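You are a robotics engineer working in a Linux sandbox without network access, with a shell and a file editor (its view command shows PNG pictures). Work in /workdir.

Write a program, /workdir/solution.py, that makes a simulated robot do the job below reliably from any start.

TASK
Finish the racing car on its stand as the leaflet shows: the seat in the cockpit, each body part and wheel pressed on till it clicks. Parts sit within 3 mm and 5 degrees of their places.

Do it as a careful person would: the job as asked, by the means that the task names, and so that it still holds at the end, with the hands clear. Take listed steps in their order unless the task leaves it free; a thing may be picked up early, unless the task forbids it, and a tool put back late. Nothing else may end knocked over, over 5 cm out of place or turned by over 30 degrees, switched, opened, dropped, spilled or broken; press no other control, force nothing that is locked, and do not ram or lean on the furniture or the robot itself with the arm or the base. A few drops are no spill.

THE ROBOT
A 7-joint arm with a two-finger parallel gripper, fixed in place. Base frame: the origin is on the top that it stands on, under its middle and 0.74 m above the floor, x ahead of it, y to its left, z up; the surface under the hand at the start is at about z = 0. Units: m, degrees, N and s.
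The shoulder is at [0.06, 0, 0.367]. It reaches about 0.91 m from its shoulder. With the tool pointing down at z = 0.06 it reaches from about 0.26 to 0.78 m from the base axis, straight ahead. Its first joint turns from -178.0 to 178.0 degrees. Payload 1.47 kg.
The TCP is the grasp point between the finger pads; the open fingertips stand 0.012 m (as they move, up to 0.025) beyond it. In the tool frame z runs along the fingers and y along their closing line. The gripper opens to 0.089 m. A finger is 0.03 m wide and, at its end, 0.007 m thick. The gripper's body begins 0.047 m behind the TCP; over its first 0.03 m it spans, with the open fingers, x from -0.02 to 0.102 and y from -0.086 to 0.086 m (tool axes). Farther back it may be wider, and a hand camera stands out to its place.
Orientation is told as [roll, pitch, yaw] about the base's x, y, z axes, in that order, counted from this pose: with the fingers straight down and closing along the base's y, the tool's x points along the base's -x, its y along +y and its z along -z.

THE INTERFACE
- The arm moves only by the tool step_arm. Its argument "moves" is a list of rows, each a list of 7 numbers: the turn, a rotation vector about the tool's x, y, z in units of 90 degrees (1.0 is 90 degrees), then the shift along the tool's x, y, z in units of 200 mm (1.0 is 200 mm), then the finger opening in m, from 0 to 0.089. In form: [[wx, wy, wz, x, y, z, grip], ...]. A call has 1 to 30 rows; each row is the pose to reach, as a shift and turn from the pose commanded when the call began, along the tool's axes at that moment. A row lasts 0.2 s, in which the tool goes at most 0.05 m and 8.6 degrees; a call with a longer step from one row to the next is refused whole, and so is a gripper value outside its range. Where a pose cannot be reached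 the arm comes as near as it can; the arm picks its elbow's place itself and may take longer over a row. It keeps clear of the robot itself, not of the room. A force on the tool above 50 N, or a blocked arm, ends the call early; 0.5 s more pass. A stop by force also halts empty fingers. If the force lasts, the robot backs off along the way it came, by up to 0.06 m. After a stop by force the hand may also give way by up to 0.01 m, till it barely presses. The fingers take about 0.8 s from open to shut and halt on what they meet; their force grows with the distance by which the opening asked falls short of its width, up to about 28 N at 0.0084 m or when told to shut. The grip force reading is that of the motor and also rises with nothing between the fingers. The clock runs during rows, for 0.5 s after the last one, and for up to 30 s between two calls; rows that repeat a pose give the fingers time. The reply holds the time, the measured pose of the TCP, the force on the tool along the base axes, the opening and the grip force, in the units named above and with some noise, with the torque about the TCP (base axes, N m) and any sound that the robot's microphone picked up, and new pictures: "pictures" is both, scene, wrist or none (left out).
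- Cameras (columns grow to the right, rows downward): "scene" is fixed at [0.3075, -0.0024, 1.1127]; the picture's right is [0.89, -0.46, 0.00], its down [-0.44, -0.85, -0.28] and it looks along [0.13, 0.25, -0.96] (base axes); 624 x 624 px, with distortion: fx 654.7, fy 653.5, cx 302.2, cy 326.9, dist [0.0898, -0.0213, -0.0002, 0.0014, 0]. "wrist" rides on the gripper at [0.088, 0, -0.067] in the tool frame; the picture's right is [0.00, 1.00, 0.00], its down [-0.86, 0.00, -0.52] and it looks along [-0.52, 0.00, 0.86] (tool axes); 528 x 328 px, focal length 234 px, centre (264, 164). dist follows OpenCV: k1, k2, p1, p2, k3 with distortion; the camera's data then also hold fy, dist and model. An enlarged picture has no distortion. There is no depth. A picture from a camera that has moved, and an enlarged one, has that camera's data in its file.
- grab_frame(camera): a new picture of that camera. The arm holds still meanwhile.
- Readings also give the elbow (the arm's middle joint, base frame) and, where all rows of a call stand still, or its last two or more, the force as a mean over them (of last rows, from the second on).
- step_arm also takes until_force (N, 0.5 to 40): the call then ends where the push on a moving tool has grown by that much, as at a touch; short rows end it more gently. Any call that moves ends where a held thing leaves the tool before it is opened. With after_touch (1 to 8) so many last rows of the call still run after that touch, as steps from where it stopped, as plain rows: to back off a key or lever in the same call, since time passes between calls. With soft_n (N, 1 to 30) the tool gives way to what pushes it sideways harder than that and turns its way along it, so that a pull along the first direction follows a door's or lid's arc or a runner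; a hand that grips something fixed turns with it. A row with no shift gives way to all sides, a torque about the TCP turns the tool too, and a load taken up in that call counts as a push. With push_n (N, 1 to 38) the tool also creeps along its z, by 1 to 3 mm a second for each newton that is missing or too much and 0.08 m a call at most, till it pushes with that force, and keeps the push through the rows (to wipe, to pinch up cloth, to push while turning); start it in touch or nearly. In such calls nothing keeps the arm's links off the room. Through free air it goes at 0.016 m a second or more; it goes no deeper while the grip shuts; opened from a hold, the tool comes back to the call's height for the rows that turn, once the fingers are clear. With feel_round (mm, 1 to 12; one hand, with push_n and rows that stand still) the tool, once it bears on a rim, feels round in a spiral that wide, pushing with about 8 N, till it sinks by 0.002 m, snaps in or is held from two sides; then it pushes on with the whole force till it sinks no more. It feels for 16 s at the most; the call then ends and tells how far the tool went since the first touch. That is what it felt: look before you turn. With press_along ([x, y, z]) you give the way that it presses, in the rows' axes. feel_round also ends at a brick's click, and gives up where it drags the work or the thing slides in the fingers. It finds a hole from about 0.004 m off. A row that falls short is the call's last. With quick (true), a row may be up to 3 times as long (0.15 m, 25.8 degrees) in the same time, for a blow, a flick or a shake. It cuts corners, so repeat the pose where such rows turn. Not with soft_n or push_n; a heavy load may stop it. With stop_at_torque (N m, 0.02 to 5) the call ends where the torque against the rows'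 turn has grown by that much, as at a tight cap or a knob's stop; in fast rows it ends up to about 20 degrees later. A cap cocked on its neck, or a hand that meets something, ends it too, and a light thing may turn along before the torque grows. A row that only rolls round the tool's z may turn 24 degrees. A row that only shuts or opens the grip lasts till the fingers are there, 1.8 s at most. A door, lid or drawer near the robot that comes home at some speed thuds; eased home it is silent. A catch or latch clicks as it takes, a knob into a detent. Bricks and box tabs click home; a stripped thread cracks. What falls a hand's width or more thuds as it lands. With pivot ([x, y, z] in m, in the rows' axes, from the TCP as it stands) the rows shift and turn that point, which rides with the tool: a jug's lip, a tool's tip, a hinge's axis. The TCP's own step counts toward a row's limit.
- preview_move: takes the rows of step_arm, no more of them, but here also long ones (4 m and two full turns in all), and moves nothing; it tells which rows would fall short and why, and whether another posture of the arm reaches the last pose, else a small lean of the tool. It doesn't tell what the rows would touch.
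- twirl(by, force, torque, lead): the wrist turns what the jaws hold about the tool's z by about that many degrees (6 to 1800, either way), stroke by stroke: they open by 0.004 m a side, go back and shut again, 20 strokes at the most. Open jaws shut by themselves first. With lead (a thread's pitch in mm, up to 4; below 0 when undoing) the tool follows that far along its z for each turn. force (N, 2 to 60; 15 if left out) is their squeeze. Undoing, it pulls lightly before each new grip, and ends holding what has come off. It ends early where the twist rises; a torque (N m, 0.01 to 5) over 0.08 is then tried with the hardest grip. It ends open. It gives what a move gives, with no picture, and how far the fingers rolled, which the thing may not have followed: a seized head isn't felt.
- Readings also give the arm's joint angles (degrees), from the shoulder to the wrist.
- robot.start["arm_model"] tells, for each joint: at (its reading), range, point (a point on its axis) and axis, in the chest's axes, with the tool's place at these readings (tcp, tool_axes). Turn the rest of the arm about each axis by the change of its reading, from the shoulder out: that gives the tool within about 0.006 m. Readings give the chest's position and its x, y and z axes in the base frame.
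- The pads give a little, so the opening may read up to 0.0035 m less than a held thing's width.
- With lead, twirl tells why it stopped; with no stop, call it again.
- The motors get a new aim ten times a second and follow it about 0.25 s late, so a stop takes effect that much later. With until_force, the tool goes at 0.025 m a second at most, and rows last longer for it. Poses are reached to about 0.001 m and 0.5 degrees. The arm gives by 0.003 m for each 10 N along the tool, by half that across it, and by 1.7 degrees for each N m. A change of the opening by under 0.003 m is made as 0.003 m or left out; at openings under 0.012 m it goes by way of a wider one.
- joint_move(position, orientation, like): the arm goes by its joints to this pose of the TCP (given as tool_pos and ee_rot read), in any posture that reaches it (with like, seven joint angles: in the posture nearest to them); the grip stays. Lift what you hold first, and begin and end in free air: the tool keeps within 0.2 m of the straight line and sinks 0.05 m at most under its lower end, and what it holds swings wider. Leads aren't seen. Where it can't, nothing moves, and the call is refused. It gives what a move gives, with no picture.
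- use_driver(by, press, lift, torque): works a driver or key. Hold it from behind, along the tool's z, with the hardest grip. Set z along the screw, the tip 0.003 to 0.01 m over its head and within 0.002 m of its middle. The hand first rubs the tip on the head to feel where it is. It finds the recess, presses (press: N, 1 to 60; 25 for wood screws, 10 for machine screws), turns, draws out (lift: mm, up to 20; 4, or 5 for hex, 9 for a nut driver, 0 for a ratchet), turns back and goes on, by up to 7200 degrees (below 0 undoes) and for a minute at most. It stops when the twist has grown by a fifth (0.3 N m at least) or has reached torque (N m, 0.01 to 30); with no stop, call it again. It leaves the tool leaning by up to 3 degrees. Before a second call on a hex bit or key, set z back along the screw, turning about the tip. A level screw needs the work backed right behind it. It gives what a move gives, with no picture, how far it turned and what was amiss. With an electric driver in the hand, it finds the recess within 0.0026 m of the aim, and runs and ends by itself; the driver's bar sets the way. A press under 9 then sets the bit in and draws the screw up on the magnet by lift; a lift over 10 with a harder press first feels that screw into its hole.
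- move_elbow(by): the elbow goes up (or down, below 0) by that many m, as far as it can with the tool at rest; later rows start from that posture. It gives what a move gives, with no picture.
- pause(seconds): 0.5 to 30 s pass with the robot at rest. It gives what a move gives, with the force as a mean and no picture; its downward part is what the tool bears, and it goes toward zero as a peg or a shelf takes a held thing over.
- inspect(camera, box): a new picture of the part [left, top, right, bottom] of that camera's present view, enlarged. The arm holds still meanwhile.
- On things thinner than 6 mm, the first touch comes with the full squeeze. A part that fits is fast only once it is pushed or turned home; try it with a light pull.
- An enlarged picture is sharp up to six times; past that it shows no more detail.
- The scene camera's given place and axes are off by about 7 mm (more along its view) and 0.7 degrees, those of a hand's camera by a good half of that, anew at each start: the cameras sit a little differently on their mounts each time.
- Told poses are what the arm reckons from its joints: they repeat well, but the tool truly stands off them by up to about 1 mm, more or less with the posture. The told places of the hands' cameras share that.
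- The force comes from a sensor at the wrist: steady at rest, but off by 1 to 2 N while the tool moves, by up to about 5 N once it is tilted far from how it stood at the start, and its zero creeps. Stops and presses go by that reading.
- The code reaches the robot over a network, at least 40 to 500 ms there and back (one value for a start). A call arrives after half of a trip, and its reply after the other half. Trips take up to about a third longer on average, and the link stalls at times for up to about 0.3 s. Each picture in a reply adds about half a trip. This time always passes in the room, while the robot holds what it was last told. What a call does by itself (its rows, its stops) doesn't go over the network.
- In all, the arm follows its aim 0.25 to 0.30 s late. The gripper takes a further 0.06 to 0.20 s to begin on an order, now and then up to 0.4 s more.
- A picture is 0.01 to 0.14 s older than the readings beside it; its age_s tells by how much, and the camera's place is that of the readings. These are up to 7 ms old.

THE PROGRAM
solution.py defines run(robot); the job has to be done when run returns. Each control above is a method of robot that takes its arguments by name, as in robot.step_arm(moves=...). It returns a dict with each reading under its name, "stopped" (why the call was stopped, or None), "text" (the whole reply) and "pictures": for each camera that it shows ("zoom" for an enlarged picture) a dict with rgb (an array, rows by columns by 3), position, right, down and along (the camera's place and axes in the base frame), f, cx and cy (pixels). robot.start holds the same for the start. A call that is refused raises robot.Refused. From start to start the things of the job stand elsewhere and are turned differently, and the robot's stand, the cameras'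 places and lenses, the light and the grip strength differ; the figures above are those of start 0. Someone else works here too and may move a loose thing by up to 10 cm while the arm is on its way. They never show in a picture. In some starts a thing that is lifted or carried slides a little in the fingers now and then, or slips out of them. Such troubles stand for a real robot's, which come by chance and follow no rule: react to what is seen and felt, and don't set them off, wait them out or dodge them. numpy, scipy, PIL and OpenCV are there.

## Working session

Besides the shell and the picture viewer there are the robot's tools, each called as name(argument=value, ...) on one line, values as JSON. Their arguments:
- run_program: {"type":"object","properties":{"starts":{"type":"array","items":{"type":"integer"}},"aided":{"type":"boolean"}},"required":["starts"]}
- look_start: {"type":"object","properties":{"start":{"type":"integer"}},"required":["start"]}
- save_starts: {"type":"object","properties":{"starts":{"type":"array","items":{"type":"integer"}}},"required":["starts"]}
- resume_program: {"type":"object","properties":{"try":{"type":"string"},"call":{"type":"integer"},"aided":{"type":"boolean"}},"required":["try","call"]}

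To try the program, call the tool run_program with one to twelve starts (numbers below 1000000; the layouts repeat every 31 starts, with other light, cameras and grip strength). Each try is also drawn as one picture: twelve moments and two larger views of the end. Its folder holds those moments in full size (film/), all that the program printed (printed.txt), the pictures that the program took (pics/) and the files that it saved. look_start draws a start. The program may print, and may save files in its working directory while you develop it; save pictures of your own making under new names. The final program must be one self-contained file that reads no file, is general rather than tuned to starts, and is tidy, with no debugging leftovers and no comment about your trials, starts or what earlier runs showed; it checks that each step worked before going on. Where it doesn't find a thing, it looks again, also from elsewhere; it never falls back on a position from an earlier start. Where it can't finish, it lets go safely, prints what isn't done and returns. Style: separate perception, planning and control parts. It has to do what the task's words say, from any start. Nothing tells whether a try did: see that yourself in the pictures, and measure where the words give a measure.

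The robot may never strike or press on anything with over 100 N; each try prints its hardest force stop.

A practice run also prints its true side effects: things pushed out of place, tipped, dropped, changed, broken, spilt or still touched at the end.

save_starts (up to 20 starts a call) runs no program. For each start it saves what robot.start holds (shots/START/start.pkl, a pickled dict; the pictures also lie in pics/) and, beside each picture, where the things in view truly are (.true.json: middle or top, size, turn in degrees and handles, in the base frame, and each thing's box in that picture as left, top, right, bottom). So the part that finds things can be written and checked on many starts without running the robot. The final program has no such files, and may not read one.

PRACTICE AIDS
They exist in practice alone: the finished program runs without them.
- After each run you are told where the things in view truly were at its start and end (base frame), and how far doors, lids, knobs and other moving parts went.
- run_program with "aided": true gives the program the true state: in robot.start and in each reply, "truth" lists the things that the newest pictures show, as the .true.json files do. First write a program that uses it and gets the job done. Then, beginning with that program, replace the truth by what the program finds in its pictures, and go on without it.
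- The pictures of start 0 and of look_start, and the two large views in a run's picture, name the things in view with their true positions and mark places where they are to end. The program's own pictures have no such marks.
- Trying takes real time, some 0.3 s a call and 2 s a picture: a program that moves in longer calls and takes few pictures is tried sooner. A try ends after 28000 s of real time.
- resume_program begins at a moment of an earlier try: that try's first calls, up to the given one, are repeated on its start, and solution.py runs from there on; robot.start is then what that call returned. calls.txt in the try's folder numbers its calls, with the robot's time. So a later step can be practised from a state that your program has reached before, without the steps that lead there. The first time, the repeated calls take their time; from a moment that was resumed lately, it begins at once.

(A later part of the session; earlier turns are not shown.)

run_program(starts=[12413,12414,12423,12428,12429,12415,12402,12403,12405,12407,12409,12410])

```text
start 12413: the program ran to its end; ended at 752 s after 472 calls; force stops 0; side effects: none; picture: runs/083_start12413/film.png
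truly, at the start (base frame, m): racing seat middle [0.454, -0.112, 0.018], turned -121.0 degrees; front aerofoil middle [0.251, -0.033, 0.008], turned -99.0 degrees; nose cone middle [0.832, -0.057, 0.009], turned 99.0 degrees; left side pod middle [0.45, 0.105, 0.012], turned -114.0 degrees; right side pod middle [0.428, -0.198, 0.012], turned 117.0 degrees; engine cowl middle [0.351, 0.048, 0.018], turned 97.0 degrees; tail spoiler middle [0.59, -0.326, 0.021], turned -142.0 degrees; yellow-ringed slick tyre middle [0.375, 0.155, 0.024], turned -45.0 degrees; red-ringed slick tyre middle [0.322, 0.208, 0.024], turned -45.0 degrees; yellow-ringed slick tyre middle [0.607, -0.077, 0.024], turned -45.0 degrees; red-ringed slick tyre middle [0.661, -0.131, 0.024], turned -45.0 degrees; car leaflet middle [0.642, 0.139, 0.133], turned -47.0 degrees
truly, at the end (base frame, m): racing seat middle [0.439, -0.014, 0.056], turned -45.0 degrees; front aerofoil middle [0.356, -0.097, 0.041], turned -45.0 degrees; nose cone middle [0.386, -0.067, 0.059], turned -45.0 degrees; left side pod middle [0.442, 0.03, 0.046], turned -45.0 degrees; right side pod middle [0.482, -0.011, 0.046], turned -45.0 degrees; engine cowl middle [0.49, 0.037, 0.068], turned -45.0 degrees; tail spoiler middle [0.539, 0.087, 0.071], turned -45.0 degrees; yellow-ringed slick tyre middle [0.355, -0.026, 0.05], turned 45.0 degrees; red-ringed slick tyre middle [0.48, 0.098, 0.05], turned -135.0 degrees; yellow-ringed slick tyre middle [0.427, -0.097, 0.05], turned 45.0 degrees; red-ringed slick tyre middle [0.551, 0.028, 0.05], turned 45.0 degrees; car leaflet middle [0.642, 0.139, 0.133], turned -47.0 degrees
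Done: the car is finished

start 12414: the program ran to its end; ended at 701 s after 442 calls; force stops 0; side effects: none; picture: runs/083_start12414/film.png
truly, at the start (base frame, m): racing seat middle [0.407, -0.389, 0.018], turned 3.0 degrees; nose cone middle [0.265, -0.619, 0.009], turned -31.0 degrees; left side pod middle [0.278, -0.436, 0.012], turned 132.0 degrees; right side pod middle [0.446, -0.532, 0.012], turned -73.0 degrees; engine cowl middle [0.224, -0.198, 0.018], turned 105.0 degrees; tail spoiler middle [0.308, -0.522, 0.021], turned 80.0 degrees; yellow-ringed slick tyre middle [0.375, -0.156, 0.024], turned -90.0 degrees; red-ringed slick tyre middle [0.375, -0.08, 0.024], turned -90.0 degrees; yellow-ringed slick tyre middle [0.375, -0.484, 0.024], turned -90.0 degrees; red-ringed slick tyre middle [0.375, -0.56, 0.024], turned -90.0 degrees; car leaflet middle [0.59, -0.298, 0.133], turned -90.0 degrees; bearing bridge middle [0.365, 0.166, 0.006], turned -90.0 degrees
truly, at the end (base frame, m): racing seat middle [0.3, -0.32, 0.056], turned -90.0 degrees; front aerofoil middle [0.184, -0.32, 0.041], turned -90.0 degrees; nose cone middle [0.226, -0.32, 0.059], turned -90.0 degrees; left side pod middle [0.334, -0.291, 0.046], turned -90.0 degrees; right side pod middle [0.334, -0.348, 0.046], turned -90.0 degrees; engine cowl middle [0.373, -0.32, 0.068], turned -90.0 degrees; tail spoiler middle [0.443, -0.32, 0.071], turned -90.0 degrees; yellow-ringed slick tyre middle [0.233, -0.269, 0.05], turned -180.0 degrees; red-ringed slick tyre middle [0.409, -0.27, 0.05], turned -180.0 degrees; yellow-ringed slick tyre middle [0.233, -0.37, 0.05], turned 2.0 degrees; red-ringed slick tyre middle [0.409, -0.369, 0.05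], turned 0.0 degrees; car leaflet middle [0.59, -0.298, 0.133], turned -90.0 degrees
Done: the car is finished

start 12423: the program ran to its end; ended at 816 s after 445 calls; force stops 0; side effects: none; picture: runs/083_start12423/film.png
truly, at the start (base frame, m): racing seat middle [0.036, -0.246, 0.018], turned -15.0 degrees; front aerofoil middle [-0.026, -0.309, 0.008], turned -1.0 degrees; nose cone middle [0.233, -0.159, 0.009], turned 76.0 degrees; left side pod middle [0.11, -0.174, 0.012], turned 116.0 degrees; right side pod middle [0.155, -0.367, 0.012], turned 115.0 degrees; engine cowl middle [0.258, -0.361, 0.018], turned -72.0 degrees; tail spoiler middle [0.029, -0.398, 0.021], turned 2.0 degrees; yellow-ringed slick tyre middle [0.275, -0.106, 0.024], turned -90.0 degrees; red-ringed slick tyre middle [0.275, -0.03, 0.024], turned -90.0 degrees; yellow-ringed slick tyre middle [0.275, -0.434, 0.024], turned -90.0 degrees; red-ringed slick tyre middle [0.275, -0.51, 0.024], turned -90.0 degrees; car leaflet middle [0.443, -0.217, 0.133], turned -84.0 degrees
truly, at the end (base frame, m): racing seat middle [0.2, -0.27, 0.056], turned -90.0 degrees; front aerofoil middle [0.084, -0.27, 0.041], turned -91.0 degrees; nose cone middle [0.126, -0.27, 0.059], turned -90.0 degrees; left side pod middle [0.234, -0.241, 0.046], turned -89.0 degrees; right side pod middle [0.234, -0.298, 0.046], turned -90.0 degrees; engine cowl middle [0.273, -0.27, 0.068], turned -90.0 degrees; tail spoiler middle [0.343, -0.27, 0.071], turned -90.0 degrees; yellow-ringed slick tyre middle [0.133, -0.219, 0.05], turned 0.0 degrees; red-ringed slick tyre middle [0.309, -0.22, 0.05], turned 180.0 degrees; yellow-ringed slick tyre middle [0.133, -0.32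, 0.05], turned 0.0 degrees; red-ringed slick tyre middle [0.309, -0.319, 0.05], turned 0.0 degrees; car leaflet middle [0.443, -0.217, 0.133], turned -84.0 degrees
Done: the car is finished

start 12428: the program ran to its end; ended at 661 s after 433 calls; force stops 0; side effects: none; picture: runs/083_start12428/film.png
truly, at the start (base frame, m): racing seat middle [0.493, -0.136, 0.018], turned 11.0 degrees; front aerofoil middle [0.27, -0.083, 0.008], turned -129.0 degrees; nose cone middle [0.3, -0.387, 0.009], turned -17.0 degrees; left side pod middle [0.188, -0.065, 0.012], turned 151.0 degrees; right side pod middle [0.538, -0.386, 0.012], turned 35.0 degrees; engine cowl middle [0.511, -0.247, 0.018], turned -177.0 degrees; tail spoiler middle [0.486, -0.424, 0.021], turned 146.0 degrees; yellow-ringed slick tyre middle [0.34, 0.049, 0.024], turned -45.0 degrees; red-ringed slick tyre middle [0.287, 0.102, 0.024], turned -45.0 degrees; yellow-ringed slick tyre middle [0.572, -0.183, 0.024], turned -45.0 degrees; red-ringed slick tyre middle [0.626, -0.237, 0.024], turned -45.0 degrees
truly, at the end (base frame, m): racing seat middle [0.403, -0.121, 0.056], turned -45.0 degrees; front aerofoil middle [0.321, -0.203, 0.041], turned -46.0 degrees; nose cone middle [0.35, -0.173, 0.059], turned -46.0 degrees; left side pod middle [0.407, -0.076, 0.046], turned -45.0 degrees; right side pod middle [0.447, -0.117, 0.046], turned -45.0 degrees; engine cowl middle [0.454, -0.069, 0.068], turned -45.0 degrees; tail spoiler middle [0.504, -0.019, 0.071], turned -45.0 degrees; yellow-ringed slick tyre middle [0.32, -0.132, 0.05], turned -135.0 degrees; red-ringed slick tyre middle [0.445, -0.008, 0.05], turned -135.0 degrees; yellow-ringed slick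 tyre middle [0.391, -0.203, 0.05], turned 45.0 degrees; red-ringed slick tyre middle [0.515, -0.078, 0.05], turned -136.0 degrees; car leaflet middle [0.663, -0.001, 0.133], turned -45.0 degrees
Done: the car is finished

start 12429: the program ran to its end; ended at 689 s after 455 calls; force stops 0; side effects: none; picture: runs/083_start12429/film.png
truly, at the start (base frame, m): racing seat middle [0.314, -0.112, 0.018], turned -29.0 degrees; front aerofoil middle [0.356, 0.047, 0.008], turned -28.0 degrees; nose cone middle [0.373, -0.168, 0.009], turned 24.0 degrees; left side pod middle [0.243, 0.082, 0.012], turned -14.0 degrees; right side pod middle [0.703, -0.244, 0.012], turned -69.0 degrees; engine cowl middle [0.281, -0.043, 0.018], turned -83.0 degrees; tail spoiler middle [0.548, -0.114, 0.021], turned 50.0 degrees; yellow-ringed slick tyre middle [0.375, 0.155, 0.024], turned -45.0 degrees; red-ringed slick tyre middle [0.322, 0.208, 0.024], turned -45.0 degrees; yellow-ringed slick tyre middle [0.607, -0.077, 0.024], turned -45.0 degrees; red-ringed slick tyre middle [0.661, -0.131, 0.024], turned -45.0 degrees
truly, at the end (base frame, m): racing seat middle [0.438, -0.014, 0.056], turned -45.0 degrees; front aerofoil middle [0.356, -0.097, 0.041], turned -46.0 degrees; nose cone middle [0.386, -0.067, 0.059], turned -45.0 degrees; left side pod middle [0.442, 0.03, 0.046], turned -45.0 degrees; right side pod middle [0.482, -0.011, 0.046], turned -45.0 degrees; engine cowl middle [0.49, 0.037, 0.068], turned -45.0 degrees; tail spoiler middle [0.539, 0.087, 0.071], turned -45.0 degrees; yellow-ringed slick tyre middle [0.355, -0.026, 0.05], turned 45.0 degrees; red-ringed slick tyre middle [0.48, 0.098, 0.05], turned -135.0 degrees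; yellow-ringed slick tyre middle [0.427, -0.097, 0.05], turned 47.0 degrees; red-ringed slick tyre middle [0.551, 0.028, 0.05], turned -135.0 degrees; car leaflet middle [0.651, 0.113, 0.133], turned -51.0 degrees
Done: the car is finished

start 12415: the program ran to its end; ended at 583 s after 428 calls; force stops 0; side effects: none; picture: runs/083_start12415/film.png
truly, at the start (base frame, m): racing seat middle [0.487, 0.4, 0.018], turned 70.0 degrees; front aerofoil middle [0.352, 0.092, 0.008], turned 40.0 degrees; nose cone middle [0.572, 0.079, 0.009], turned -10.0 degrees; left side pod middle [-0.042, 0.358, 0.012], turned 87.0 degrees; right side pod middle [0.533, 0.241, 0.012], turned -91.0 degrees; engine cowl middle [0.187, 0.106, 0.018], turned 165.0 degrees; tail spoiler middle [0.406, 0.203, 0.021], turned 125.0 degrees; yellow-ringed slick tyre middle [0.106, 0.325, 0.024], turned 0.0 degrees; red-ringed slick tyre middle [0.03, 0.325, 0.024], turned 0.0 degrees; yellow-ringed slick tyre middle [0.434, 0.325, 0.024], turned 0.0 degrees; red-ringed slick tyre middle [0.51, 0.325, 0.024], turned 0.0 degrees; car leaflet middle [0.264, 0.532, 0.133], turned -1.0 degrees
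truly, at the end (base frame, m): racing seat middle [0.27, 0.25, 0.056], turned 0.0 degrees; front aerofoil middle [0.27, 0.133, 0.041], turned 0.0 degrees; nose cone middle [0.27, 0.175, 0.059], turned -1.0 degrees; left side pod middle [0.242, 0.283, 0.046], turned 0.0 degrees; right side pod middle [0.299, 0.283, 0.046], turned 0.0 degrees; engine cowl middle [0.27, 0.322, 0.068], turned 0.0 degrees; tail spoiler middle [0.27, 0.392, 0.071], turned -1.0 degrees; yellow-ringed slick tyre middle [0.22, 0.183, 0.05], turned -90.0 degrees; red-ringed slick tyre middle [0.221, 0.359, 0.05], turned -90.0 degrees; yellow-ringed slick tyre middle [0.321, 0.183, 0.05], turned 90.0 degrees; red-ringed slick tyre middle [0.32, 0.359, 0.05], turned 90.0 degrees; car leaflet middle [0.264, 0.532, 0.133], turned -1.0 degrees
Done: the car is finished

start 12402: the program ran to its end; ended at 1757 s after 1157 calls; force stops 1, the hardest at 50 N; side effects: none; picture: runs/083_start12402/film.png
truly, at the start (base frame, m): front aerofoil middle [0.468, 0.084, 0.008], turned -136.0 degrees; nose cone middle [0.5, 0.296, 0.009], turned -62.0 degrees; left side pod middle [0.015, 0.461, 0.012], turned 134.0 degrees; right side pod middle [0.347, 0.178, 0.012], turned -66.0 degrees; engine cowl middle [0.462, 0.2, 0.018], turned 85.0 degrees; tail spoiler middle [0.69, 0.33, 0.021], turned 78.0 degrees; yellow-ringed slick tyre middle [0.156, 0.375, 0.024], turned 0.0 degrees; red-ringed slick tyre middle [0.08, 0.375, 0.024], turned 0.0 degrees; yellow-ringed slick tyre middle [0.484, 0.375, 0.024], turned 0.0 degrees; red-ringed slick tyre middle [0.56, 0.375, 0.024], turned 0.0 degrees
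truly, at the end (base frame, m): racing seat middle [0.32, 0.3, 0.056], turned 0.0 degrees; front aerofoil middle [0.32, 0.183, 0.041], turned -1.0 degrees; nose cone middle [0.32, 0.225, 0.059], turned 0.0 degrees; left side pod middle [0.292, 0.333, 0.046], turned 0.0 degrees; right side pod middle [0.349, 0.333, 0.046], turned 0.0 degrees; engine cowl middle [0.32, 0.372, 0.068], turned 0.0 degrees; tail spoiler middle [0.69, 0.33, 0.021], turned 78.0 degrees; yellow-ringed slick tyre middle [0.156, 0.375, 0.024], turned 0.0 degrees; red-ringed slick tyre middle [0.08, 0.375, 0.024], turned 0.0 degrees; yellow-ringed slick tyre middle [0.484, 0.375, 0.024], turned 0.0 degrees; red-ringed slick tyre middle [0.56, 0.375, 0.024], turned 0.0 degrees; car leaflet middle [0.325, 0.563, 0.133], turned 0.0 degrees
front aerofoil: it slipped out of the fingers
front aerofoil: it slipped out of the fingers
nose cone: it slipped out of the fingers
nose cone: it has shifted in the fingers
tail spoiler: it has been moved
tail spoiler: it is nowhere to be seen
tail spoiler: it is nowhere to be seen
tail spoiler: it is nowhere to be seen
Not done: tail spoiler, right front wheel, left front wheel, right rear wheel, left rear wheel

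start 12403: the program ran to its end; ended at 668 s after 416 calls; force stops 0; side effects: none; picture: runs/083_start12403/film.png
truly, at the start (base frame, m): racing seat middle [0.45, 0.298, 0.018], turned -29.0 degrees; front aerofoil middle [0.13, 0.279, 0.008], turned 94.0 degrees; nose cone middle [0.418, 0.401, 0.009], turned 25.0 degrees; left side pod middle [0.226, 0.27, 0.012], turned 155.0 degrees; right side pod middle [0.572, 0.081, 0.012], turned 53.0 degrees; engine cowl middle [0.228, 0.152, 0.018], turned -148.0 degrees; tail spoiler middle [0.629, 0.395, 0.021], turned 59.0 degrees; red-ringed slick tyre middle [0.08, 0.375, 0.024], turned 0.0 degrees; yellow-ringed slick tyre middle [0.484, 0.375, 0.024], turned 0.0 degrees; red-ringed slick tyre middle [0.56, 0.375, 0.024], turned 0.0 degrees; car leaflet middle [0.289, 0.582, 0.133], turned -1.0 degrees
truly, at the end (base frame, m): racing seat middle [0.32, 0.3, 0.056], turned 0.0 degrees; front aerofoil middle [0.32, 0.183, 0.041], turned -1.0 degrees; nose cone middle [0.32, 0.225, 0.059], turned -1.0 degrees; left side pod middle [0.292, 0.333, 0.046], turned 0.0 degrees; right side pod middle [0.349, 0.333, 0.046], turned 0.0 degrees; engine cowl middle [0.32, 0.372, 0.068], turned 0.0 degrees; tail spoiler middle [0.32, 0.442, 0.071], turned 0.0 degrees; yellow-ringed slick tyre middle [0.27, 0.233, 0.05], turned 90.0 degrees; red-ringed slick tyre middle [0.271, 0.409, 0.05], turned -91.0 degrees; yellow-ringed slick tyre middle [0.371, 0.233, 0.05], turned 90.0 degrees; red-ringed slick tyre middle [0.37, 0.409, 0.05], turned 90.0 degrees; car leaflet middle [0.289, 0.582, 0.133], turned -1.0 degrees
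nose cone: it has turned in the fingers
Done: the car is finished

start 12405: the program ran to its end; ended at 580 s after 379 calls; force stops 0; side effects: none; picture: runs/083_start12405/film.png
truly, at the start (base frame, m): racing seat middle [0.466, 0.04, 0.018], turned -172.0 degrees; front aerofoil middle [0.312, 0.087, 0.008], turned 86.0 degrees; nose cone middle [0.537, -0.073, 0.009], turned -135.0 degrees; left side pod middle [0.284, 0.274, 0.012], turned -154.0 degrees; right side pod middle [0.584, 0.155, 0.012], turned 165.0 degrees; engine cowl middle [0.486, 0.17, 0.018], turned 164.0 degrees; tail spoiler middle [0.666, 0.124, 0.021], turned 25.0 degrees; yellow-ringed slick tyre middle [0.206, 0.275, 0.024], turned 0.0 degrees; red-ringed slick tyre middle [0.13, 0.275, 0.024], turned 0.0 degrees; yellow-ringed slick tyre middle [0.534, 0.275, 0.024], turned 0.0 degrees; red-ringed slick tyre middle [0.61, 0.275, 0.024], turned 0.0 degrees; car leaflet middle [0.432, 0.47, 0.133], turned -1.0 degrees
truly, at the end (base frame, m): racing seat middle [0.37, 0.2, 0.056], turned 0.0 degrees; front aerofoil middle [0.37, 0.083, 0.041], turned -1.0 degrees; nose cone middle [0.37, 0.125, 0.059], turned 0.0 degrees; left side pod middle [0.342, 0.233, 0.046], turned 0.0 degrees; right side pod middle [0.399, 0.233, 0.046], turned 0.0 degrees; engine cowl middle [0.37, 0.272, 0.068], turned 0.0 degrees; tail spoiler middle [0.37, 0.342, 0.071], turned 0.0 degrees; yellow-ringed slick tyre middle [0.32, 0.133, 0.05], turned 90.0 degrees; red-ringed slick tyre middle [0.321, 0.309, 0.05], turned -90.0 degrees; yellow-ringed slick tyre middle [0.421, 0.133, 0.05], turned 90.0 degrees; red-ringed slick tyre middle [0.42, 0.309, 0.05], turned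 -92.0 degrees; car leaflet middle [0.432, 0.47, 0.133], turned -1.0 degrees
Done: the car is finished

start 12407: the program ran to its end; ended at 802 s after 509 calls; force stops 0; side effects: none; picture: runs/083_start12407/film.png
truly, at the start (base frame, m): racing seat middle [0.696, 0.265, 0.018], turned 64.0 degrees; front aerofoil middle [0.239, 0.229, 0.008], turned 144.0 degrees; nose cone middle [0.497, 0.203, 0.009], turned 118.0 degrees; left side pod middle [0.305, 0.046, 0.012], turned -142.0 degrees; right side pod middle [0.71, 0.084, 0.012], turned 50.0 degrees; engine cowl middle [0.065, 0.332, 0.018], turned -26.0 degrees; tail spoiler middle [0.466, 0.297, 0.021], turned -97.0 degrees; yellow-ringed slick tyre middle [0.206, 0.325, 0.024], turned 0.0 degrees; red-ringed slick tyre middle [0.13, 0.325, 0.024], turned 0.0 degrees; yellow-ringed slick tyre middle [0.534, 0.325, 0.024], turned 0.0 degrees; red-ringed slick tyre middle [0.61, 0.325, 0.024], turned 0.0 degrees; car leaflet middle [0.348, 0.513, 0.133], turned 1.0 degrees
truly, at the end (base frame, m): racing seat middle [0.37, 0.249, 0.056], turned 0.0 degrees; front aerofoil middle [0.37, 0.133, 0.041], turned 0.0 degrees; nose cone middle [0.37, 0.175, 0.059], turned 1.0 degrees; left side pod middle [0.342, 0.283, 0.046], turned 0.0 degrees; right side pod middle [0.399, 0.283, 0.046], turned 0.0 degrees; engine cowl middle [0.37, 0.322, 0.068], turned 0.0 degrees; tail spoiler middle [0.37, 0.392, 0.071], turned 0.0 degrees; yellow-ringed slick tyre middle [0.32, 0.183, 0.05], turned 90.0 degrees; red-ringed slick tyre middle [0.321, 0.359, 0.05], turned -90.0 degrees; yellow-ringed slick tyre middle [0.421, 0.183, 0.05], turned -90.0 degrees; red-ringed slick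 tyre middle [0.42, 0.359, 0.05], turned -90.0 degrees; car leaflet middle [0.348, 0.513, 0.133], turned 1.0 degrees
right side pod: it has been moved
right side pod: it slipped out of the fingers
Done: the car is finished

start 12409: the program ran to its end; ended at 567 s after 391 calls; force stops 0; side effects: none; picture: runs/083_start12409/film.png
truly, at the start (base frame, m): racing seat middle [0.762, 0.185, 0.018], turned -89.0 degrees; front aerofoil middle [0.283, 0.231, 0.008], turned -20.0 degrees; nose cone middle [0.515, 0.368, 0.009], turned 31.0 degrees; left side pod middle [0.303, 0.351, 0.012], turned 177.0 degrees; right side pod middle [0.634, 0.173, 0.012], turned 143.0 degrees; engine cowl middle [0.511, 0.209, 0.018], turned 65.0 degrees; tail spoiler middle [0.695, 0.269, 0.021], turned -99.0 degrees; yellow-ringed slick tyre middle [0.256, 0.375, 0.024], turned 0.0 degrees; red-ringed slick tyre middle [0.18, 0.375, 0.024], turned 0.0 degrees; yellow-ringed slick tyre middle [0.584, 0.375, 0.024], turned 0.0 degrees; red-ringed slick tyre middle [0.66, 0.375, 0.024], turned 0.0 degrees; car leaflet middle [0.417, 0.553, 0.133], turned 4.0 degrees
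truly, at the end (base frame, m): racing seat middle [0.42, 0.3, 0.056], turned -1.0 degrees; front aerofoil middle [0.42, 0.183, 0.041], turned 0.0 degrees; nose cone middle [0.42, 0.225, 0.059], turned 0.0 degrees; left side pod middle [0.392, 0.333, 0.046], turned 0.0 degrees; right side pod middle [0.449, 0.333, 0.046], turned 0.0 degrees; engine cowl middle [0.42, 0.372, 0.068], turned 0.0 degrees; tail spoiler middle [0.42, 0.442, 0.071], turned 0.0 degrees; yellow-ringed slick tyre middle [0.37, 0.233, 0.05], turned 90.0 degrees; red-ringed slick tyre middle [0.371, 0.409, 0.05], turned 90.0 degrees; yellow-ringed slick tyre middle [0.471, 0.233, 0.05], turned -90.0 degrees; red-ringed slick tyre middle [0.47, 0.409, 0.05], turned -90.0 degrees; car leaflet middle [0.417, 0.553, 0.133], turned 4.0 degrees; gear spacer middle [-0.002, 0.285, 0.004], turned 0.0 degrees
right side pod: it has been moved
Done: the car is finished

start 12410: the program ran to its end; ended at 657 s after 461 calls; force stops 0; side effects: none; picture: runs/083_start12410/film.png
truly, at the start (base frame, m): racing seat middle [0.59, 0.011, 0.018], turned -26.0 degrees; front aerofoil middle [0.29, 0.142, 0.008], turned 92.0 degrees; nose cone middle [0.463, 0.088, 0.009], turned -79.0 degrees; left side pod middle [0.214, 0.11, 0.012], turned -29.0 degrees; right side pod middle [0.657, 0.415, 0.012], turned 76.0 degrees; engine cowl middle [0.507, 0.22, 0.018], turned -123.0 degrees; tail spoiler middle [0.605, 0.209, 0.021], turned 71.0 degrees; yellow-ringed slick tyre middle [0.206, 0.325, 0.024], turned 0.0 degrees; yellow-ringed slick tyre middle [0.534, 0.325, 0.024], turned 0.0 degrees; red-ringed slick tyre middle [0.61, 0.325, 0.024], turned 0.0 degrees
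truly, at the end (base frame, m): racing seat middle [0.37, 0.25, 0.056], turned 0.0 degrees; front aerofoil middle [0.37, 0.133, 0.041], turned 0.0 degrees; nose cone middle [0.37, 0.175, 0.059], turned 0.0 degrees; left side pod middle [0.342, 0.283, 0.046], turned 0.0 degrees; right side pod middle [0.399, 0.283, 0.046], turned 0.0 degrees; engine cowl middle [0.37, 0.322, 0.068], turned 0.0 degrees; tail spoiler middle [0.37, 0.392, 0.071], turned 0.0 degrees; yellow-ringed slick tyre middle [0.32, 0.183, 0.05], turned -90.0 degrees; red-ringed slick tyre middle [0.321, 0.359, 0.05], turned -90.0 degrees; yellow-ringed slick tyre middle [0.421, 0.183, 0.05], turned 90.0 degrees; red-ringed slick tyre middle [0.42, 0.359, 0.05], turned -90.0 degrees; car leaflet middle [0.361, 0.507, 0.133], turned 1.0 degrees
seat: it has been moved
Done: the car is finished
```

View /workdir/runs/083_start12402/film.png

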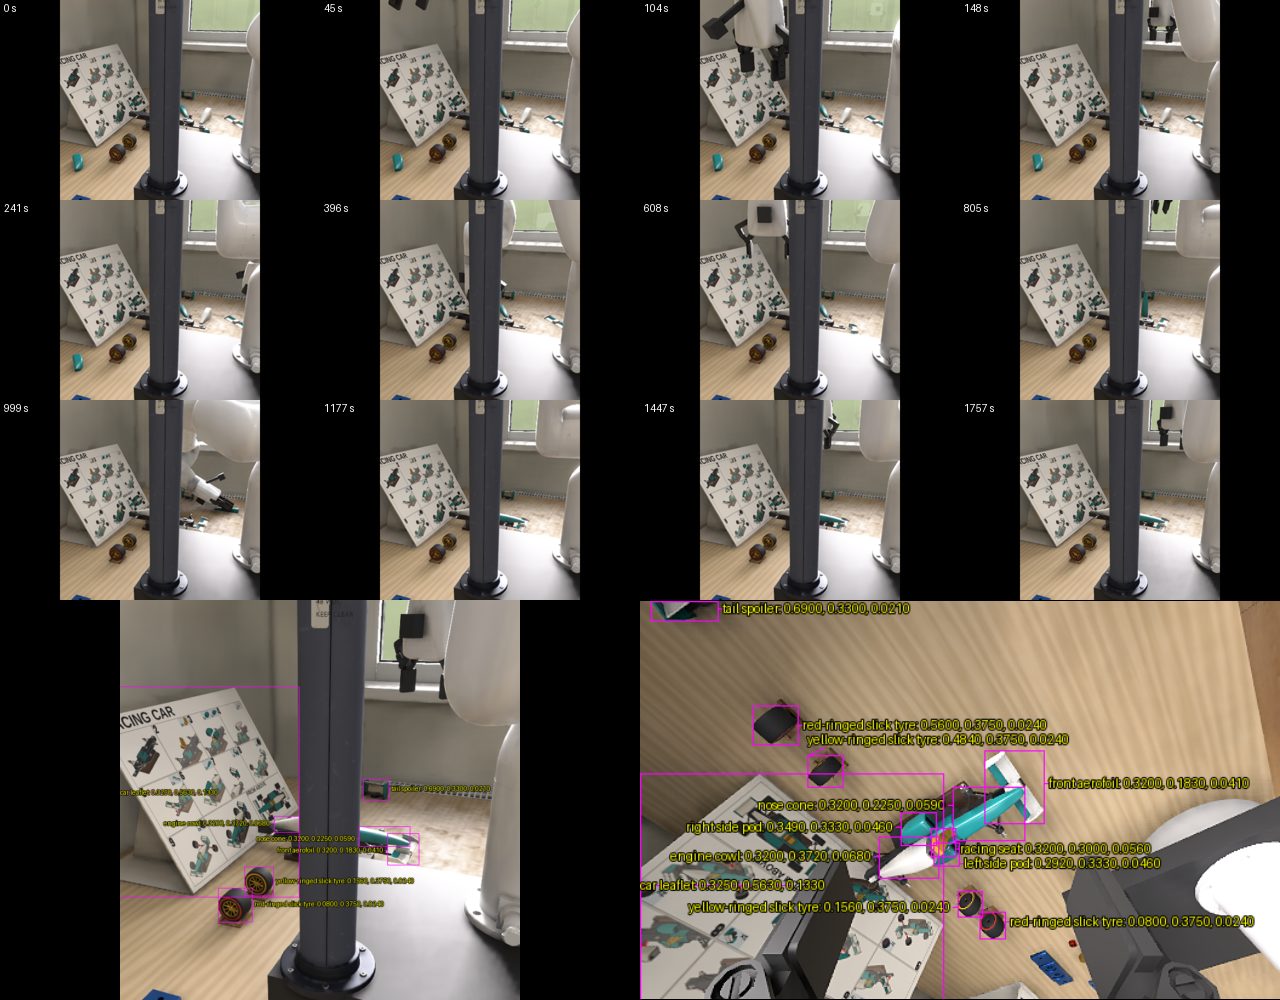

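```bash
cd /workdir; ls runs/083_start12402 | head; ls runs/083_start12402/pics | grep png | wc -l; cat runs/083_start12402/printed.txt; wc -l src/*; ls dev | head -100; cat dev/build.sh
```

```text
calls.txt
film
film.png
pics
printed.txt
solution.py
460
front aerofoil: it slipped out of the fingers
front aerofoil: it slipped out of the fingers
nose cone: it slipped out of the fingers
nose cone: it has shifted in the fingers
tail spoiler: it has been moved
tail spoiler: it is nowhere to be seen
tail spoiler: it is nowhere to be seen
tail spoiler: it is nowhere to be seen
Not done: tail spoiler, right front wheel, left front wheel, right rear wheel, left rear wheel
   187 src/10_geometry.py
   206 src/20_shapes.py
   210 src/30_edges.py
   254 src/40_search.py
   203 src/45_lookout.py
   152 src/50_routes.py
   375 src/55_grips.py
   136 src/60_arm.py
   465 src/70_job.py
  2188 total
base.py
build.sh
cal0.py
cal17.npy
cal25.npy
chassis.pkl
cowl.pkl
e1.py
e10.py
e11.py
e2.py
e3.py
e4.py
e5.py
e6.py
e7.py
e8.py
e9.py
e_common.py
exp_head.py
exp_survey.py
fit_chassis.py
fit_more.py
fit_parts.py
fits.py
foil.pkl
hooks.py
layouts.py
lib.py
lodged.pkl
m2.py
mont.py
nose.pkl
overlay_scene.py
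pod.pkl
rtyre.pkl
seat.pkl
seg.sh
solution_v6b.py
solution_v6c.py
solution_v6d.py
spoiler.pkl
src_v1
src_v2
src_v3
src_v4
src_v5a
src_v5b
src_v5c
src_v6a
src_v6b
src_v6c
src_v6d
src_v6d_drag
subst.py
sum.sh
t1.py
t2.py
t_54.py
t_bind.py
t_cases.py
t_chassis.py
t_drag.py
t_drag2.py
t_drag3.py
t_false.py
t_lodge.py
t_margin.py
t_mc.py
t_multi.py
t_parts.py
t_plan.py
t_rec.py
t_rec1.py
t_rest.py
t_route.py
t_seat.py
t_seat2.py
t_shares.py
t_tail.py
t_tint.py
t_tipped.py
t_wheel81.py
t_wheels.py
t_white.py
t_why.py
t_why2.py
t_why3.py
t_why4.py
t_why5.py
t_zone.py
tints.py
ytyre.pkl
#!/bin/bash
cd /workdir; cat src/*.py "$@" > solution.py; python3 -m py_compile solution.py && rm -rf __pycache__
```

```bash
cd /workdir; cat src/40_search.py src/45_lookout.py
```

```text
# ======================================================================
# Perception: finding things by their colours
# ======================================================================

# Rows: the stuff expected. Columns: the stuff seen (wood, white, teal, yellow, red, dark).
AGREEMENT = np.array([[0.0, -0.4, -0.7, -0.7, -0.7, -0.4],
                      [-0.5, 1.0, -1.0, -1.0, -1.0, 0.0],
                      [-1.0, -0.2, 1.0, -1.0, -1.0, 0.1],
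                      [-0.6, -1.0, -1.0, 1.0, -1.0, -0.3],
                      [-0.3, -1.0, -1.0, -1.0, 1.0, 0.1],
                      [-0.7, 0.0, -0.7, -0.5, -0.5, 1.0],
                      [0.0, 0.0, -1.0, -1.0, -0.5, 0.3],
                      [0.0, 0.3, -1.0, -1.0, -1.0, 0.3],
                      [0.3, 0.0, -1.0, 1.0, 0.6, 0.4]], np.float32)
UNPAINTED = 255


def ramp(values, low, high):
    return ((values - low) / (high - low)).clip(0, 1)


def colour_shares(view):
    """For each pixel, how much it looks like wood, white, teal, yellow, red and dark stuff; blue is none of them."""
    brightness, redness, blueness = np.moveaxis(view.tints, -1, 0)
    greyness, glare = blueness - redness, 0.17
    window = (int(0.08 * view.f / max(view.camera[2, 3], 0.1)) + 1,) * 2
    for _ in range(2):
        wooden = ((greyness > -0.12) & (greyness < glare + 0.05) & (brightness > -0.3)).astype(np.float32)
        glare = cv2.blur(greyness * wooden, window) / (cv2.blur(wooden, window) + 0.05)
    teal, red = ramp(-redness, 0.25, 0.45), ramp(redness, 0.3, 0.5)
    yellow = ramp(-blueness, 0.25, 0.45) * (1 - red) * (1 - teal)
    plain = 1 - teal - red - yellow
    overexposed = ramp(view.rgb[..., 0], 225, 250)
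    grey, dim = ramp(greyness - glare.clip(0) - 0.06 * overexposed, 0.06, 0.16), ramp(-brightness, 0.2, 0.55)
    white, dark = plain * grey * (1 - dim), plain * np.maximum(grey * dim, ramp(-brightness, 0.8, 1.2))
    return np.dstack([plain - white - dark, white, teal, yellow, red, dark]) * ramp(-blueness, -0.55, -0.42)[..., None]


def silhouettes(view, body):
    """Outline in the picture and stuff of each of a body's solids, the farthest first."""
    into_view = inverse(view.camera)
    ahead = [(carry(into_view, points), solid) for points, solid in zip(body.points, body.solids)]
    ahead.sort(key=lambda piece: -np.linalg.norm(piece[0].mean(0)))
    return [(cv2.convexHull(view.pixels(points * [1, 1, 0] + points.clip(0.02) * EZ).astype(np.float32))[:, 0],
             STUFFS.index(solid.stuff)) for points, solid in ahead if points[:, 2].max() > 0.03]


def paint(canvas, shapes):
    for outline, stuff in shapes:
        cv2.fillConvexPoly(canvas, ((outline - 0.5) * 8).round().astype(np.int32), stuff, shift=3)
    return canvas


def grown(mask, pixels):
    side = 2 * max(1, round(pixels)) + 1
    return cv2.dilate(mask.astype(np.uint8), cv2.getStructuringElement(cv2.MORPH_ELLIPSE, (side, side))) > 0


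class Evidence:
    """What a view shows beside the fingers and the bodies that are already accounted for."""

    def __init__(self, view, known):
        self.view, self.shares = view, colour_shares(view)
        self.open = np.ones(view.size[::-1], bool)
        for body in [view.fingers, *known]:
            self.open &= self.unexplained(body)

    def area_of(self, body, stuff=None):
        """The pixels that a body, or its pieces of one stuff, may cover."""
        shapes = [(ring, 1) for ring, kind in silhouettes(self.view, body) if stuff in (None, STUFFS[kind])]
        margin = min(1 + 1.5 * MM / self.view.grain(body.middle), 6)
        return grown(paint(np.zeros(self.open.shape, np.uint8), shapes), margin)

    def showing(self, stuff):
        return self.shares[..., STUFFS.index(stuff)] > 0.6

    def unexplained(self, body):
        """The pixels beside a body, and those before it with a bright colour that it doesn't have there."""
        strange = [self.showing(stuff) & ~self.area_of(body, stuff) for stuff in ("white", "teal", "yellow")
                   if not all(solid.plain for solid in body.solids)]
        return np.any([~self.area_of(body), *strange], axis=0)

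    def patches(self, stuffs, height, least, most):
        """Middle and width (m) of each patch of these stuffs whose area (square mm) lies in the range."""
        mask = (self.shares[..., [STUFFS.index(stuff) for stuff in stuffs]].sum(2) > 0.6) & self.open
        _, _, boxes, middles = cv2.connectedComponentsWithStats(mask.astype(np.uint8))
        found = []
        for box, spot in zip(boxes[1:], self.view.onto_level(middles[1:] + 0.5, height)):
            grain = self.view.grain(spot)
            if least < box[4] * (grain / MM) ** 2 < most:
                found.append((spot, max(box[2:4]) * grain))
        return found

    def colour_round(self, body, stuff):
        """The area (square mm) that shows a stuff within a body's outline, and that close beside it."""
        grain, within = self.view.grain(body.middle), self.area_of(body)
        beside = (cv2.distanceTransform((~within).astype(np.uint8), cv2.DIST_L2, 3) < 0.012 / grain) & ~within
        return [(self.showing(stuff) & area).sum() * (grain / MM) ** 2 for area in (within, beside)]

    def judge(self, bodies, slack):
        """Slides each body by up to the slack (m) to where the colours agree with it best.

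        Gives for each the area (square mm) that speaks for it, that area's share of what should show, and the body."""
        view, grain = self.view, self.view.grain(bodies[0].middle)
        cell = max(1, int(1.3 * MM / grain))
        free, rim = round(slack / grain / cell), 2 + round(3 * MM / grain / cell)
        drawn = [silhouettes(view, body) for body in bodies]
        if not all(drawn):
            return []
        spread = np.concatenate([outline for shapes in drawn for outline, _ in shapes]).clip(-view.size, 2 * view.size)
        corner = np.floor(spread.min(0)).astype(int) - rim * cell
        size = (np.ptp(spread, axis=0) / cell).astype(int) + 2 * rim + 2
        crop = np.c_[np.eye(2), free * cell - corner]
        layers = np.dstack([self.shares, np.ones(self.open.shape, np.float32)]) * self.open[..., None]
        layers = cv2.warpAffine(layers, crop, tuple((size + 2 * free) * cell), flags=cv2.INTER_NEAREST)
        layers = layers.reshape(-1, cell, size[0] + 2 * free, cell, 7).mean((1, 3))
        speaks = np.moveaxis(layers[..., :6] @ AGREEMENT.T, -1, 0).copy()
        verdicts = []
        for body, shapes in zip(bodies, drawn):
            canvas = np.full(size[::-1], UNPAINTED, np.uint8)
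            stuffs = paint(canvas, [((ring - corner) / cell, k) for ring, k in shapes])
            inside = stuffs != UNPAINTED
            stuffs[grown(inside, rim) & ~grown(inside, 1)] = 0
            scores = sum(cv2.matchTemplate(speaks[k], (stuffs == k).astype(np.float32), cv2.TM_CCORR)
                         for k in {0} | {k for _, k in shapes})
            _, score, _, (column, row) = cv2.minMaxLoc(scores)
            shown = layers[row:row + size[1], column:column + size[0], 6][inside].sum()
            pixel = view.project(body.middle)[None] + (np.array([column, row]) - free) * cell
            slid = shift(view.onto_level(pixel, body.middle[2])[0] - body.middle) @ body.pose
            share = score / max(shown, 0.35 * inside.sum(), 1)
            verdicts.append((score * (grain * cell / MM) ** 2, share, body.at(slid)))
        return sorted(verdicts, key=lambda verdict: -verdict[0])


def leeway(body):
    """How far a part on the table may be from a first guess: three shifts and three turns."""
    if not lies_flat(body):
        return 15 * MM, 15 * MM, 15 * MM, 0.3, 0.3, 0.3
    if not is_upright(body):
        return 15 * MM, 15 * MM, 1 * MM, 0.06, 0.06, 0.3
    return 15 * MM, 15 * MM, (1.2 if is_wheel(body) else 0.4) * MM, 0.004, 0.004, 0.3


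def turned_about(body, spot, anchor, step):
    """The body at every so many degrees, with its anchor point over the spot."""
    return [body.at(shift(*spot[:2], 0) @ turn(EZ, angle) @ shift(*-anchor[:2], 0) @ body.pose)
            for angle in range(0, 360, step)]


def find_chassis(view):
    """The bare chassis, found from the teal cockpit in its dark frame, or None."""
    known = [ROBOT_STAND]
    evidence, bare = Evidence(view, known), Body("chassis", CHASSIS)
    cockpit = np.array([0, -16.7, 50]) * MM
    guesses = [verdict for spot, _ in evidence.patches(["teal"], cockpit[2], 600, 3500) if math.hypot(*spot[:2]) < 0.85
               for verdict in evidence.judge(turned_about(bare, spot, cockpit, 6), 12 * MM)[:1]]
    for area, share, body in sorted(guesses, key=lambda verdict: -verdict[0])[:3]:
        if area > 3000 and share > 0.3:
            body, support = fit(body, [view], known, (0.02, 0.02, 3 * MM, 0.01, 0.01, 0.1), (0.010, 0.006, 0.003))
            if support > 0.5:
                return body
    return None


def find_leaflet(views, car):
    """The leaflet that stands behind the car: paper above its foot, wood before and beside it."""
    foot, rise, steps = np.linspace(-0.2, 0.2, 21), np.linspace(0.01, 0.06, 8), (2 * MM, 7 * MM)
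    paper = [(x, 0.532 * z, z) for x in foot for z in (*steps, 0.02)]
    paper += [(side * (0.21 - step), 0.532 * z, z) for side in (-1, 1) for step in steps for z in rise]
    wood = [(x, -y, 0) for x in foot for y in (*steps, 0.02)]
    wood += [(side * (0.21 + step), 0.532 * z, z) for side in (-1, 1) for step in steps for z in rise]
    signs = np.r_[np.ones(len(paper)), -np.ones(len(wood))]
    layers = []
    for view in views:
        evidence = Evidence(view, [car, ROBOT_STAND])
        layer = (evidence.shares[..., 1] - evidence.shares[..., 0]) * evidence.open
        layers.append(np.pad(layer[1:-1, 1:-1], 1))
    best = car.pose @ shift(0, 0.19, 0)
    coarse, fine = (0.3, 0.11, 6 * MM, np.arange(-14, 15, 2)), (0.01, 0.01, MM, np.arange(-2, 2.1, 0.4))
    for across, along, step, angles in (coarse, fine):
        grid = itertools.product(np.arange(-across, across, step), np.arange(-along, along, step), [0.0])
        offsets = np.array(list(grid))
        found = []
        for angle in angles:
            points = carry(best, carry(turn(EZ, angle), paper + wood) + offsets[:, None])
            scores = sum(view.sample(layer, view.project(points)) @ signs for view, layer in zip(views, layers))
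            found.append((scores.max(), best @ shift(offsets[scores.argmax()]) @ turn(EZ, angle)))
        score, best = max(found, key=lambda entry: entry[0])
    return Body("leaflet", LEAFLET, best) if score > 0.3 * len(signs) else None


def facing_right(wheel, view):
    """The wheel, turned about if the view shows that its gold hub is on the other side."""
    eye = carry(inverse(wheel.pose), view.camera[:3, 3])
    hub = wheel.solids[-1].points * [np.sign(eye[0]), 1, 1]
    pixels = view.project(carry(wheel.pose, [hub * [1, k, k] for k in np.linspace(0.3, 0.9, 7)]))
    if abs(eye[0] - hub[0, 0]) < 0.25 * np.linalg.norm(eye) or not view.holds(pixels).all():
        return wheel
    _, redness, blueness = np.moveaxis(view.sample(view.tints, pixels), -1, 0)
    golden = (redness - blueness > 0.2).mean() > 0.25
    return wheel if golden == (eye[0] > 0) else wheel.at(wheel.pose @ turn(EZ, 180))


def could_lie(body, flat, known):
    """Whether a part on the table is clear of the other things, or one that isn't is propped on them."""
    gap = body.gap(known, 0.01)
    return body.low[2] > -4 * MM and (gap > -3 * MM if flat else -8 * MM < gap < 6 * MM)


def landed(body, view, known):
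    """The body brought down along the line of sight till it meets one of the other things; None if it meets none."""
    rise = (view.camera[:3, 3] - body.middle) / (view.camera[2, 3] - body.middle[2])
    sinking = (body.at(shift((height - body.low[2]) * rise) @ body.pose) for height in np.arange(0.09, 0.005, -0.003))
    return next((lower for lower in sinking if lower.gap(known, 0) < 0), None)


def distinct(bodies, count):
    """The first so many bodies, leaving out those that are turned much like one before."""
    chosen = []
    for body in bodies:
        if len(chosen) == count:
            break
        if not any(other.name == body.name and apart(other.pose, body.pose)[1] < 40 for other in chosen):
            chosen.append(body)
    return chosen


def recognise(views, spot, width, candidates, known):
    """The candidate that lies at a patch of the first view, fitted to all views, or None; and its support."""
    view, verdicts = views[0], []
    evidence = Evidence(view, known)
    for body in candidates:
        reach = max(width, np.linalg.norm((body.high - body.low)[:2])) / 2
        over = view.onto_level(view.project(spot)[None], body.middle[2])[0]
        verdicts += evidence.judge(turned_about(body, over, body.middle, 15), min(reach, 0.06))
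    guesses = [body for _, share, body in sorted(verdicts, key=lambda verdict: -verdict[0]) if share > 0.15]
    leaning = (body for body in guesses if body.low[2] < 0.02 and not lies_flat(body))
    on_top = (body for body in guesses if body.low[2] > 0.02)
    finalists = (distinct(filter(lies_flat, guesses), 8) + distinct(leaning, 6)
                 + [landed(body, view, known) for body in distinct(on_top, 12)])
    verdicts = []
    for guess in filter(None, finalists):
        flat = lies_flat(guess)
        reaches = (0.007, 0.004, 0.002, 0.001) if flat else (0.010, 0.007, 0.005, 0.003, 0.002, 0.001)
        body, support = fit(guess, views, known, leeway(guess), reaches)
        weight = (1 + support + 0.1 * flat) / view.grain(body.middle) ** 2
        verdicts += [(area * weight, body, support) for area, share, _ in evidence.judge([body], 0)
                     if share > 0.4 and support > 0.4 and could_lie(body, flat, known)]
    if not verdicts:
        return None, 0.0
    _, best, support = max(verdicts, key=lambda verdict: verdict[0])
    return facing_right(best, view) if is_wheel(best) else best, support


# ======================================================================
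# Perception: the hand's camera and what is known of the bench
# ======================================================================

ANY_STUFF = ["white", "teal", "yellow", "red", "dark"]
# How far things may be from where they are thought to be: three shifts (m) and three turns (rad).
CAR_LEEWAY = [0.6 * MM] * 3 + [0.002] * 3
JUST_GRIPPED = (2 * MM, 1.5 * MM, 0.15 * MM, 0.004, 0.003, 0.04)
ASKEW = (4 * MM, 2 * MM, 4 * MM, 0.1, 0.15, 0.1)
SLID = (3 * MM, 0.3 * MM, 3 * MM, 0.01, 0.1, 0.01)


class Lookout:
    """Takes the pictures, and keeps track of the car, the leaflet and the loose parts."""

    def __init__(self, robot, arm):
        self.robot, self.arm = robot, arm
        self.camera, self.mount = inverse(arm.tool) @ told_pose(robot.start["pictures"]["wrist"]), np.eye(4)
        self.first = self.view_in(robot.start, "wrist")
        self.car = self.leaflet = None
        self.loose, self.cradles = [], []
        self.to_do = list(STEPS)
        self.may_be_tipped = set()

    def view_in(self, reply, picture):
        return View(reply["pictures"][picture], self.camera, self.mount, self.arm.opening)

    def look(self):
        return self.view_in(self.robot.grab_frame(camera="wrist"), "wrist")

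    def close_up(self, points, border):
        """An enlarged view that takes in the points with a border (m) round them."""
        seen = carry(inverse(self.arm.tool @ self.camera @ self.mount), points)
        pixels, size = self.first.pixels(seen).clip(0, self.first.size), self.first.size
        wanted = np.ptp(pixels, axis=0) + 2 * border * self.first.f / max(seen[:, 2].mean(), 0.05)
        half = size / 2 * np.clip((wanted / size).max(), 1 / 6, 1)
        middle = ((pixels.min(0) + pixels.max(0)) / 2).clip(half, size - half)
        box = np.r_[middle - half, middle + half].round().astype(int).tolist()
        return self.view_in(self.robot.inspect(camera="wrist", box=box), "zoom")

    def view_of(self, body):
        return self.close_up(np.concatenate(body.points), 0.025)

    def around(self, but=None):
        return [body for body in [ROBOT_STAND, self.leaflet] + self.loose if body is not None and body is not but]

    def obstacles(self, but=None):
        """Everything beside the car that the hand has to keep off."""
        return self.around(but) + self.cradles

    def known(self, but=None):
        """Everything that a view is expected to show."""
        return [self.car] + self.around(but)

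    def calibrate(self, views):
        """Finds the camera's true place on the hand and the car's on the table, from views of the bare chassis."""
        level = shift(*self.car.pose[:2, 3], 0) @ turn(EZ, heading(self.car.pose))
        numbers, support, _ = adjust(
            CHASSIS, views, lambda numbers, view: inverse(view.told @ nudge(numbers[:6])) @ level @ nudge(numbers[6:]),
            lambda numbers, view: [(view.fingers.solids, inverse(view.told @ nudge(numbers[:6])) @ view.tool)],
            [0.005, 0.005, 0.008, 0.007, 0.007, 0.007, 0.01, 0.01, 0.3 * MM, 0.001, 0.001, 0.02],
            (0.016, 0.012, 0.008, 0.005, 0.003, 0.0015, 0.001))
        if support > 0.55:
            self.mount, self.car = nudge(numbers[:6]), self.car.at(level @ nudge(numbers[6:]))
            for view in views:
                view.camera = view.told @ self.mount
        return support > 0.55

    # ---- the loose parts

    def place_of(self, part):
        """The first free place on the car that takes a part like this."""
        return next(where for where in self.to_do if where.part == part.name)

    def missing(self):
        names = [where.part for where in self.to_do]
        for body in self.loose:
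            names.remove(body.name)
        return names

    def take_stock(self, view, near=None, but=None):
        """Forgets the parts that are gone from their spots, and examines anything new while some are missing."""
        for body in list(self.loose):
            if body is not but and view.overlooks(body.middle) and self.is_gone(body, view):
                self.loose.remove(body)
        near = self.car.middle if near is None else near
        patches = Evidence(view, self.known()).patches(ANY_STUFF, 0.015, 150, 12000)
        for spot, width in sorted(patches, key=lambda patch: math.dist(patch[0], near)):
            if self.missing() and view.overlooks(spot) and self.may_hold_part(spot) and width < 0.25:
                self.examine(spot, width)

    def is_gone(self, body, view):
        """Whether a part's spot is in sight, and shows nothing like it or shows it better a little way off."""
        pixels = view.project(np.concatenate(body.points))
        if not view.holds(pixels).all():
            return False
        evidence = Evidence(view, self.known(but=body))
        if evidence.open[pixels[:, 1].astype(int), pixels[:, 0].astype(int)].mean() < 0.6:
            return False
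        area, share, _ = evidence.judge([body], 2 * MM)[0]
        best, _, slid = evidence.judge([body], 0.03)[0]
        return share < 0.1 or (best > 1.3 * area + 60 and slid.off(body) > 6 * MM)

    def may_hold_part(self, spot):
        across, along, _ = carry(inverse(self.car.pose), spot)
        return abs(across) < 0.5 and -0.5 < along < 0.36 and 0.16 < math.hypot(*spot[:2]) < 0.92

    def lying(self, names):
        """The ways in which these parts may be lying."""
        return [body for name in sorted(set(names))
                for body in (resting(name) + propped(name) if name in self.may_be_tipped else resting(name)[:1])]

    def examine(self, spot, width):
        """Takes a close-up of a patch and notes the parts that it is made of."""
        half = max(width / 2, 0.03)
        close = self.close_up(spot + half * np.array([EX, -EX, EY, -EY]), 0.02)
        for _ in range(3):
            left = [(patch, size) for patch, size in Evidence(close, self.known()).patches(ANY_STUFF, 0.015, 120, 12000)
                    if math.dist(patch, spot) < half]
            if not left or not self.missing():
                return
            widest = max(left, key=lambda patch: patch[1])
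            body, _ = recognise([close], *widest, self.lying(self.missing()), self.known())
            if body is None:
                return
            body.seen_in = [close]
            self.loose.append(body)

    def note_cradles(self):
        """Marks the cradles that the wheels stand in."""
        self.cradles = [Body("cradle", CRADLE, shift(*body.middle[:2], 0) @ turn(EZ, heading(body.pose)))
                        for body in self.loose if is_wheel(body)]

    def refine(self, part):
        """The loose part as a close-up from near by shows it, or None where it isn't there.

        One view doesn't tell how high a propped part lies, so for that the earlier ones count too."""
        view, known = self.view_of(part), self.known(but=part)
        views = [view] if lies_flat(part) else [view] + part.seen_in
        body, support = fit(part, views, known, leeway(part), (0.005, 0.003, 0.0015, 0.001))
        if support < (0.65 if lies_flat(part) else 0.8):
            other, its_support = recognise(views, part.middle, 0.0, self.lying([part.name]), known)
            body, support = (other, its_support) if its_support > support + 0.1 else (body, support)
        share = max([share for _, share, _ in Evidence(view, known).judge([body], 0)], default=0.0)
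        self.loose.remove(part)
        if support < 0.4 or support + share / 2 < 0.62:
            return None
        body = facing_right(body, view) if is_wheel(body) else body
        body.seen_in = [view] + part.seen_in[-2:]
        self.loose.append(body)
        return body

    # ---- parts in the hand and on the car

    def fit_load(self, view, load, spreads, reach):
        """A part in the fingers fitted to a view, in the tool's axes, with the share of its outline that shows."""
        body, support = fit(load.at(view.tool @ load.pose), [view], self.known(), spreads,
                            (reach, reach / 2, 0.0015, 0.001), view.tool)
        return in_hand(body, view.tool), support

    def load_taken(self, load):
        """A part as it has settled between the fingers that just shut on it; None if that doesn't show."""
        view = self.view_of(load.at(self.arm.tool @ load.pose))
        fits = (self.fit_load(view, load, *leave) for leave in ((JUST_GRIPPED, 3 * MM), (ASKEW, 6 * MM)))
        return next((body for body, support in fits if support > 0.5), None)

    def load_in(self, view, load):
        """A carried part as a view shows it, whether it has slid in the fingers or not; None if it doesn't show."""
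        seen, support = self.fit_load(view, load, JUST_GRIPPED, 2 * MM)
        if support > 0.6 and agree(seen.pose, load.pose, 0.6 * MM, 1.0):
            return load
        slides = itertools.product(np.arange(-12, 13, 6) * MM, (-6 * MM, 0, 6 * MM), range(-24, 25, 12))
        guesses = [load.at(shift(x, 0, z) @ turn(EY, angle) @ load.pose) for x, z, angle in slides]
        fits = [(seen, support)] + [self.fit_load(view, guess, SLID, 4 * MM) for guess in guesses]
        seen, support = max(fits, key=lambda found: found[1] - np.dot(apart(found[0].pose, load.pose), (8, 0.008)))
        return seen if support > 0.45 else None

    def car_seen_in(self, view, part):
        """The car as it appears from where the arm stands now, with a part before it."""
        car, support = fit(self.car, [view], [part] + self.around(), CAR_LEEWAY, (0.002, 0.001, 0.001))
        return car if support > 0.4 else self.car

    def part_on_car(self, where):
        """The part as it is seen at its place, and whether it sits as it should; None where it isn't seen there."""
        expected = Body(where.part, SHAPES[where.part], self.car.pose @ where.pose)
        view = self.view_of(expected)
        car = self.car_seen_in(view, expected)
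        expected = expected.at(car.pose @ where.pose)
        if where.part == "seat":
            within, beside = Evidence(view, []).colour_round(expected, "yellow")
            return (expected, True) if within > 250 and beside < 70 else (None, False)
        spreads = [2 * MM, 0.7 * MM, 0.7 * MM] if is_wheel(expected) else [0.7 * MM, 0.7 * MM, 2 * MM]
        body, support = fit(expected, [view], [car] + self.around(), spreads + [0.03] * 3,
                            (0.005, 0.003, 0.0015, 0.001), car.pose)
        body = spun_towards(body, EZ) if is_wheel(body) else body
        return (body, agree(expected.pose, body.pose, 3 * MM, 5)) if support > 0.45 else (None, False)

    def note_mounted(self, where):
        added = [Solid(solid.stuff, carry(where.pose, solid.points) / MM, solid.plain) for solid in SHAPES[where.part]]
        self.car = Body("car", self.car.solids + added, self.car.pose)
        self.to_do = [other for other in self.to_do if other is not where]
```

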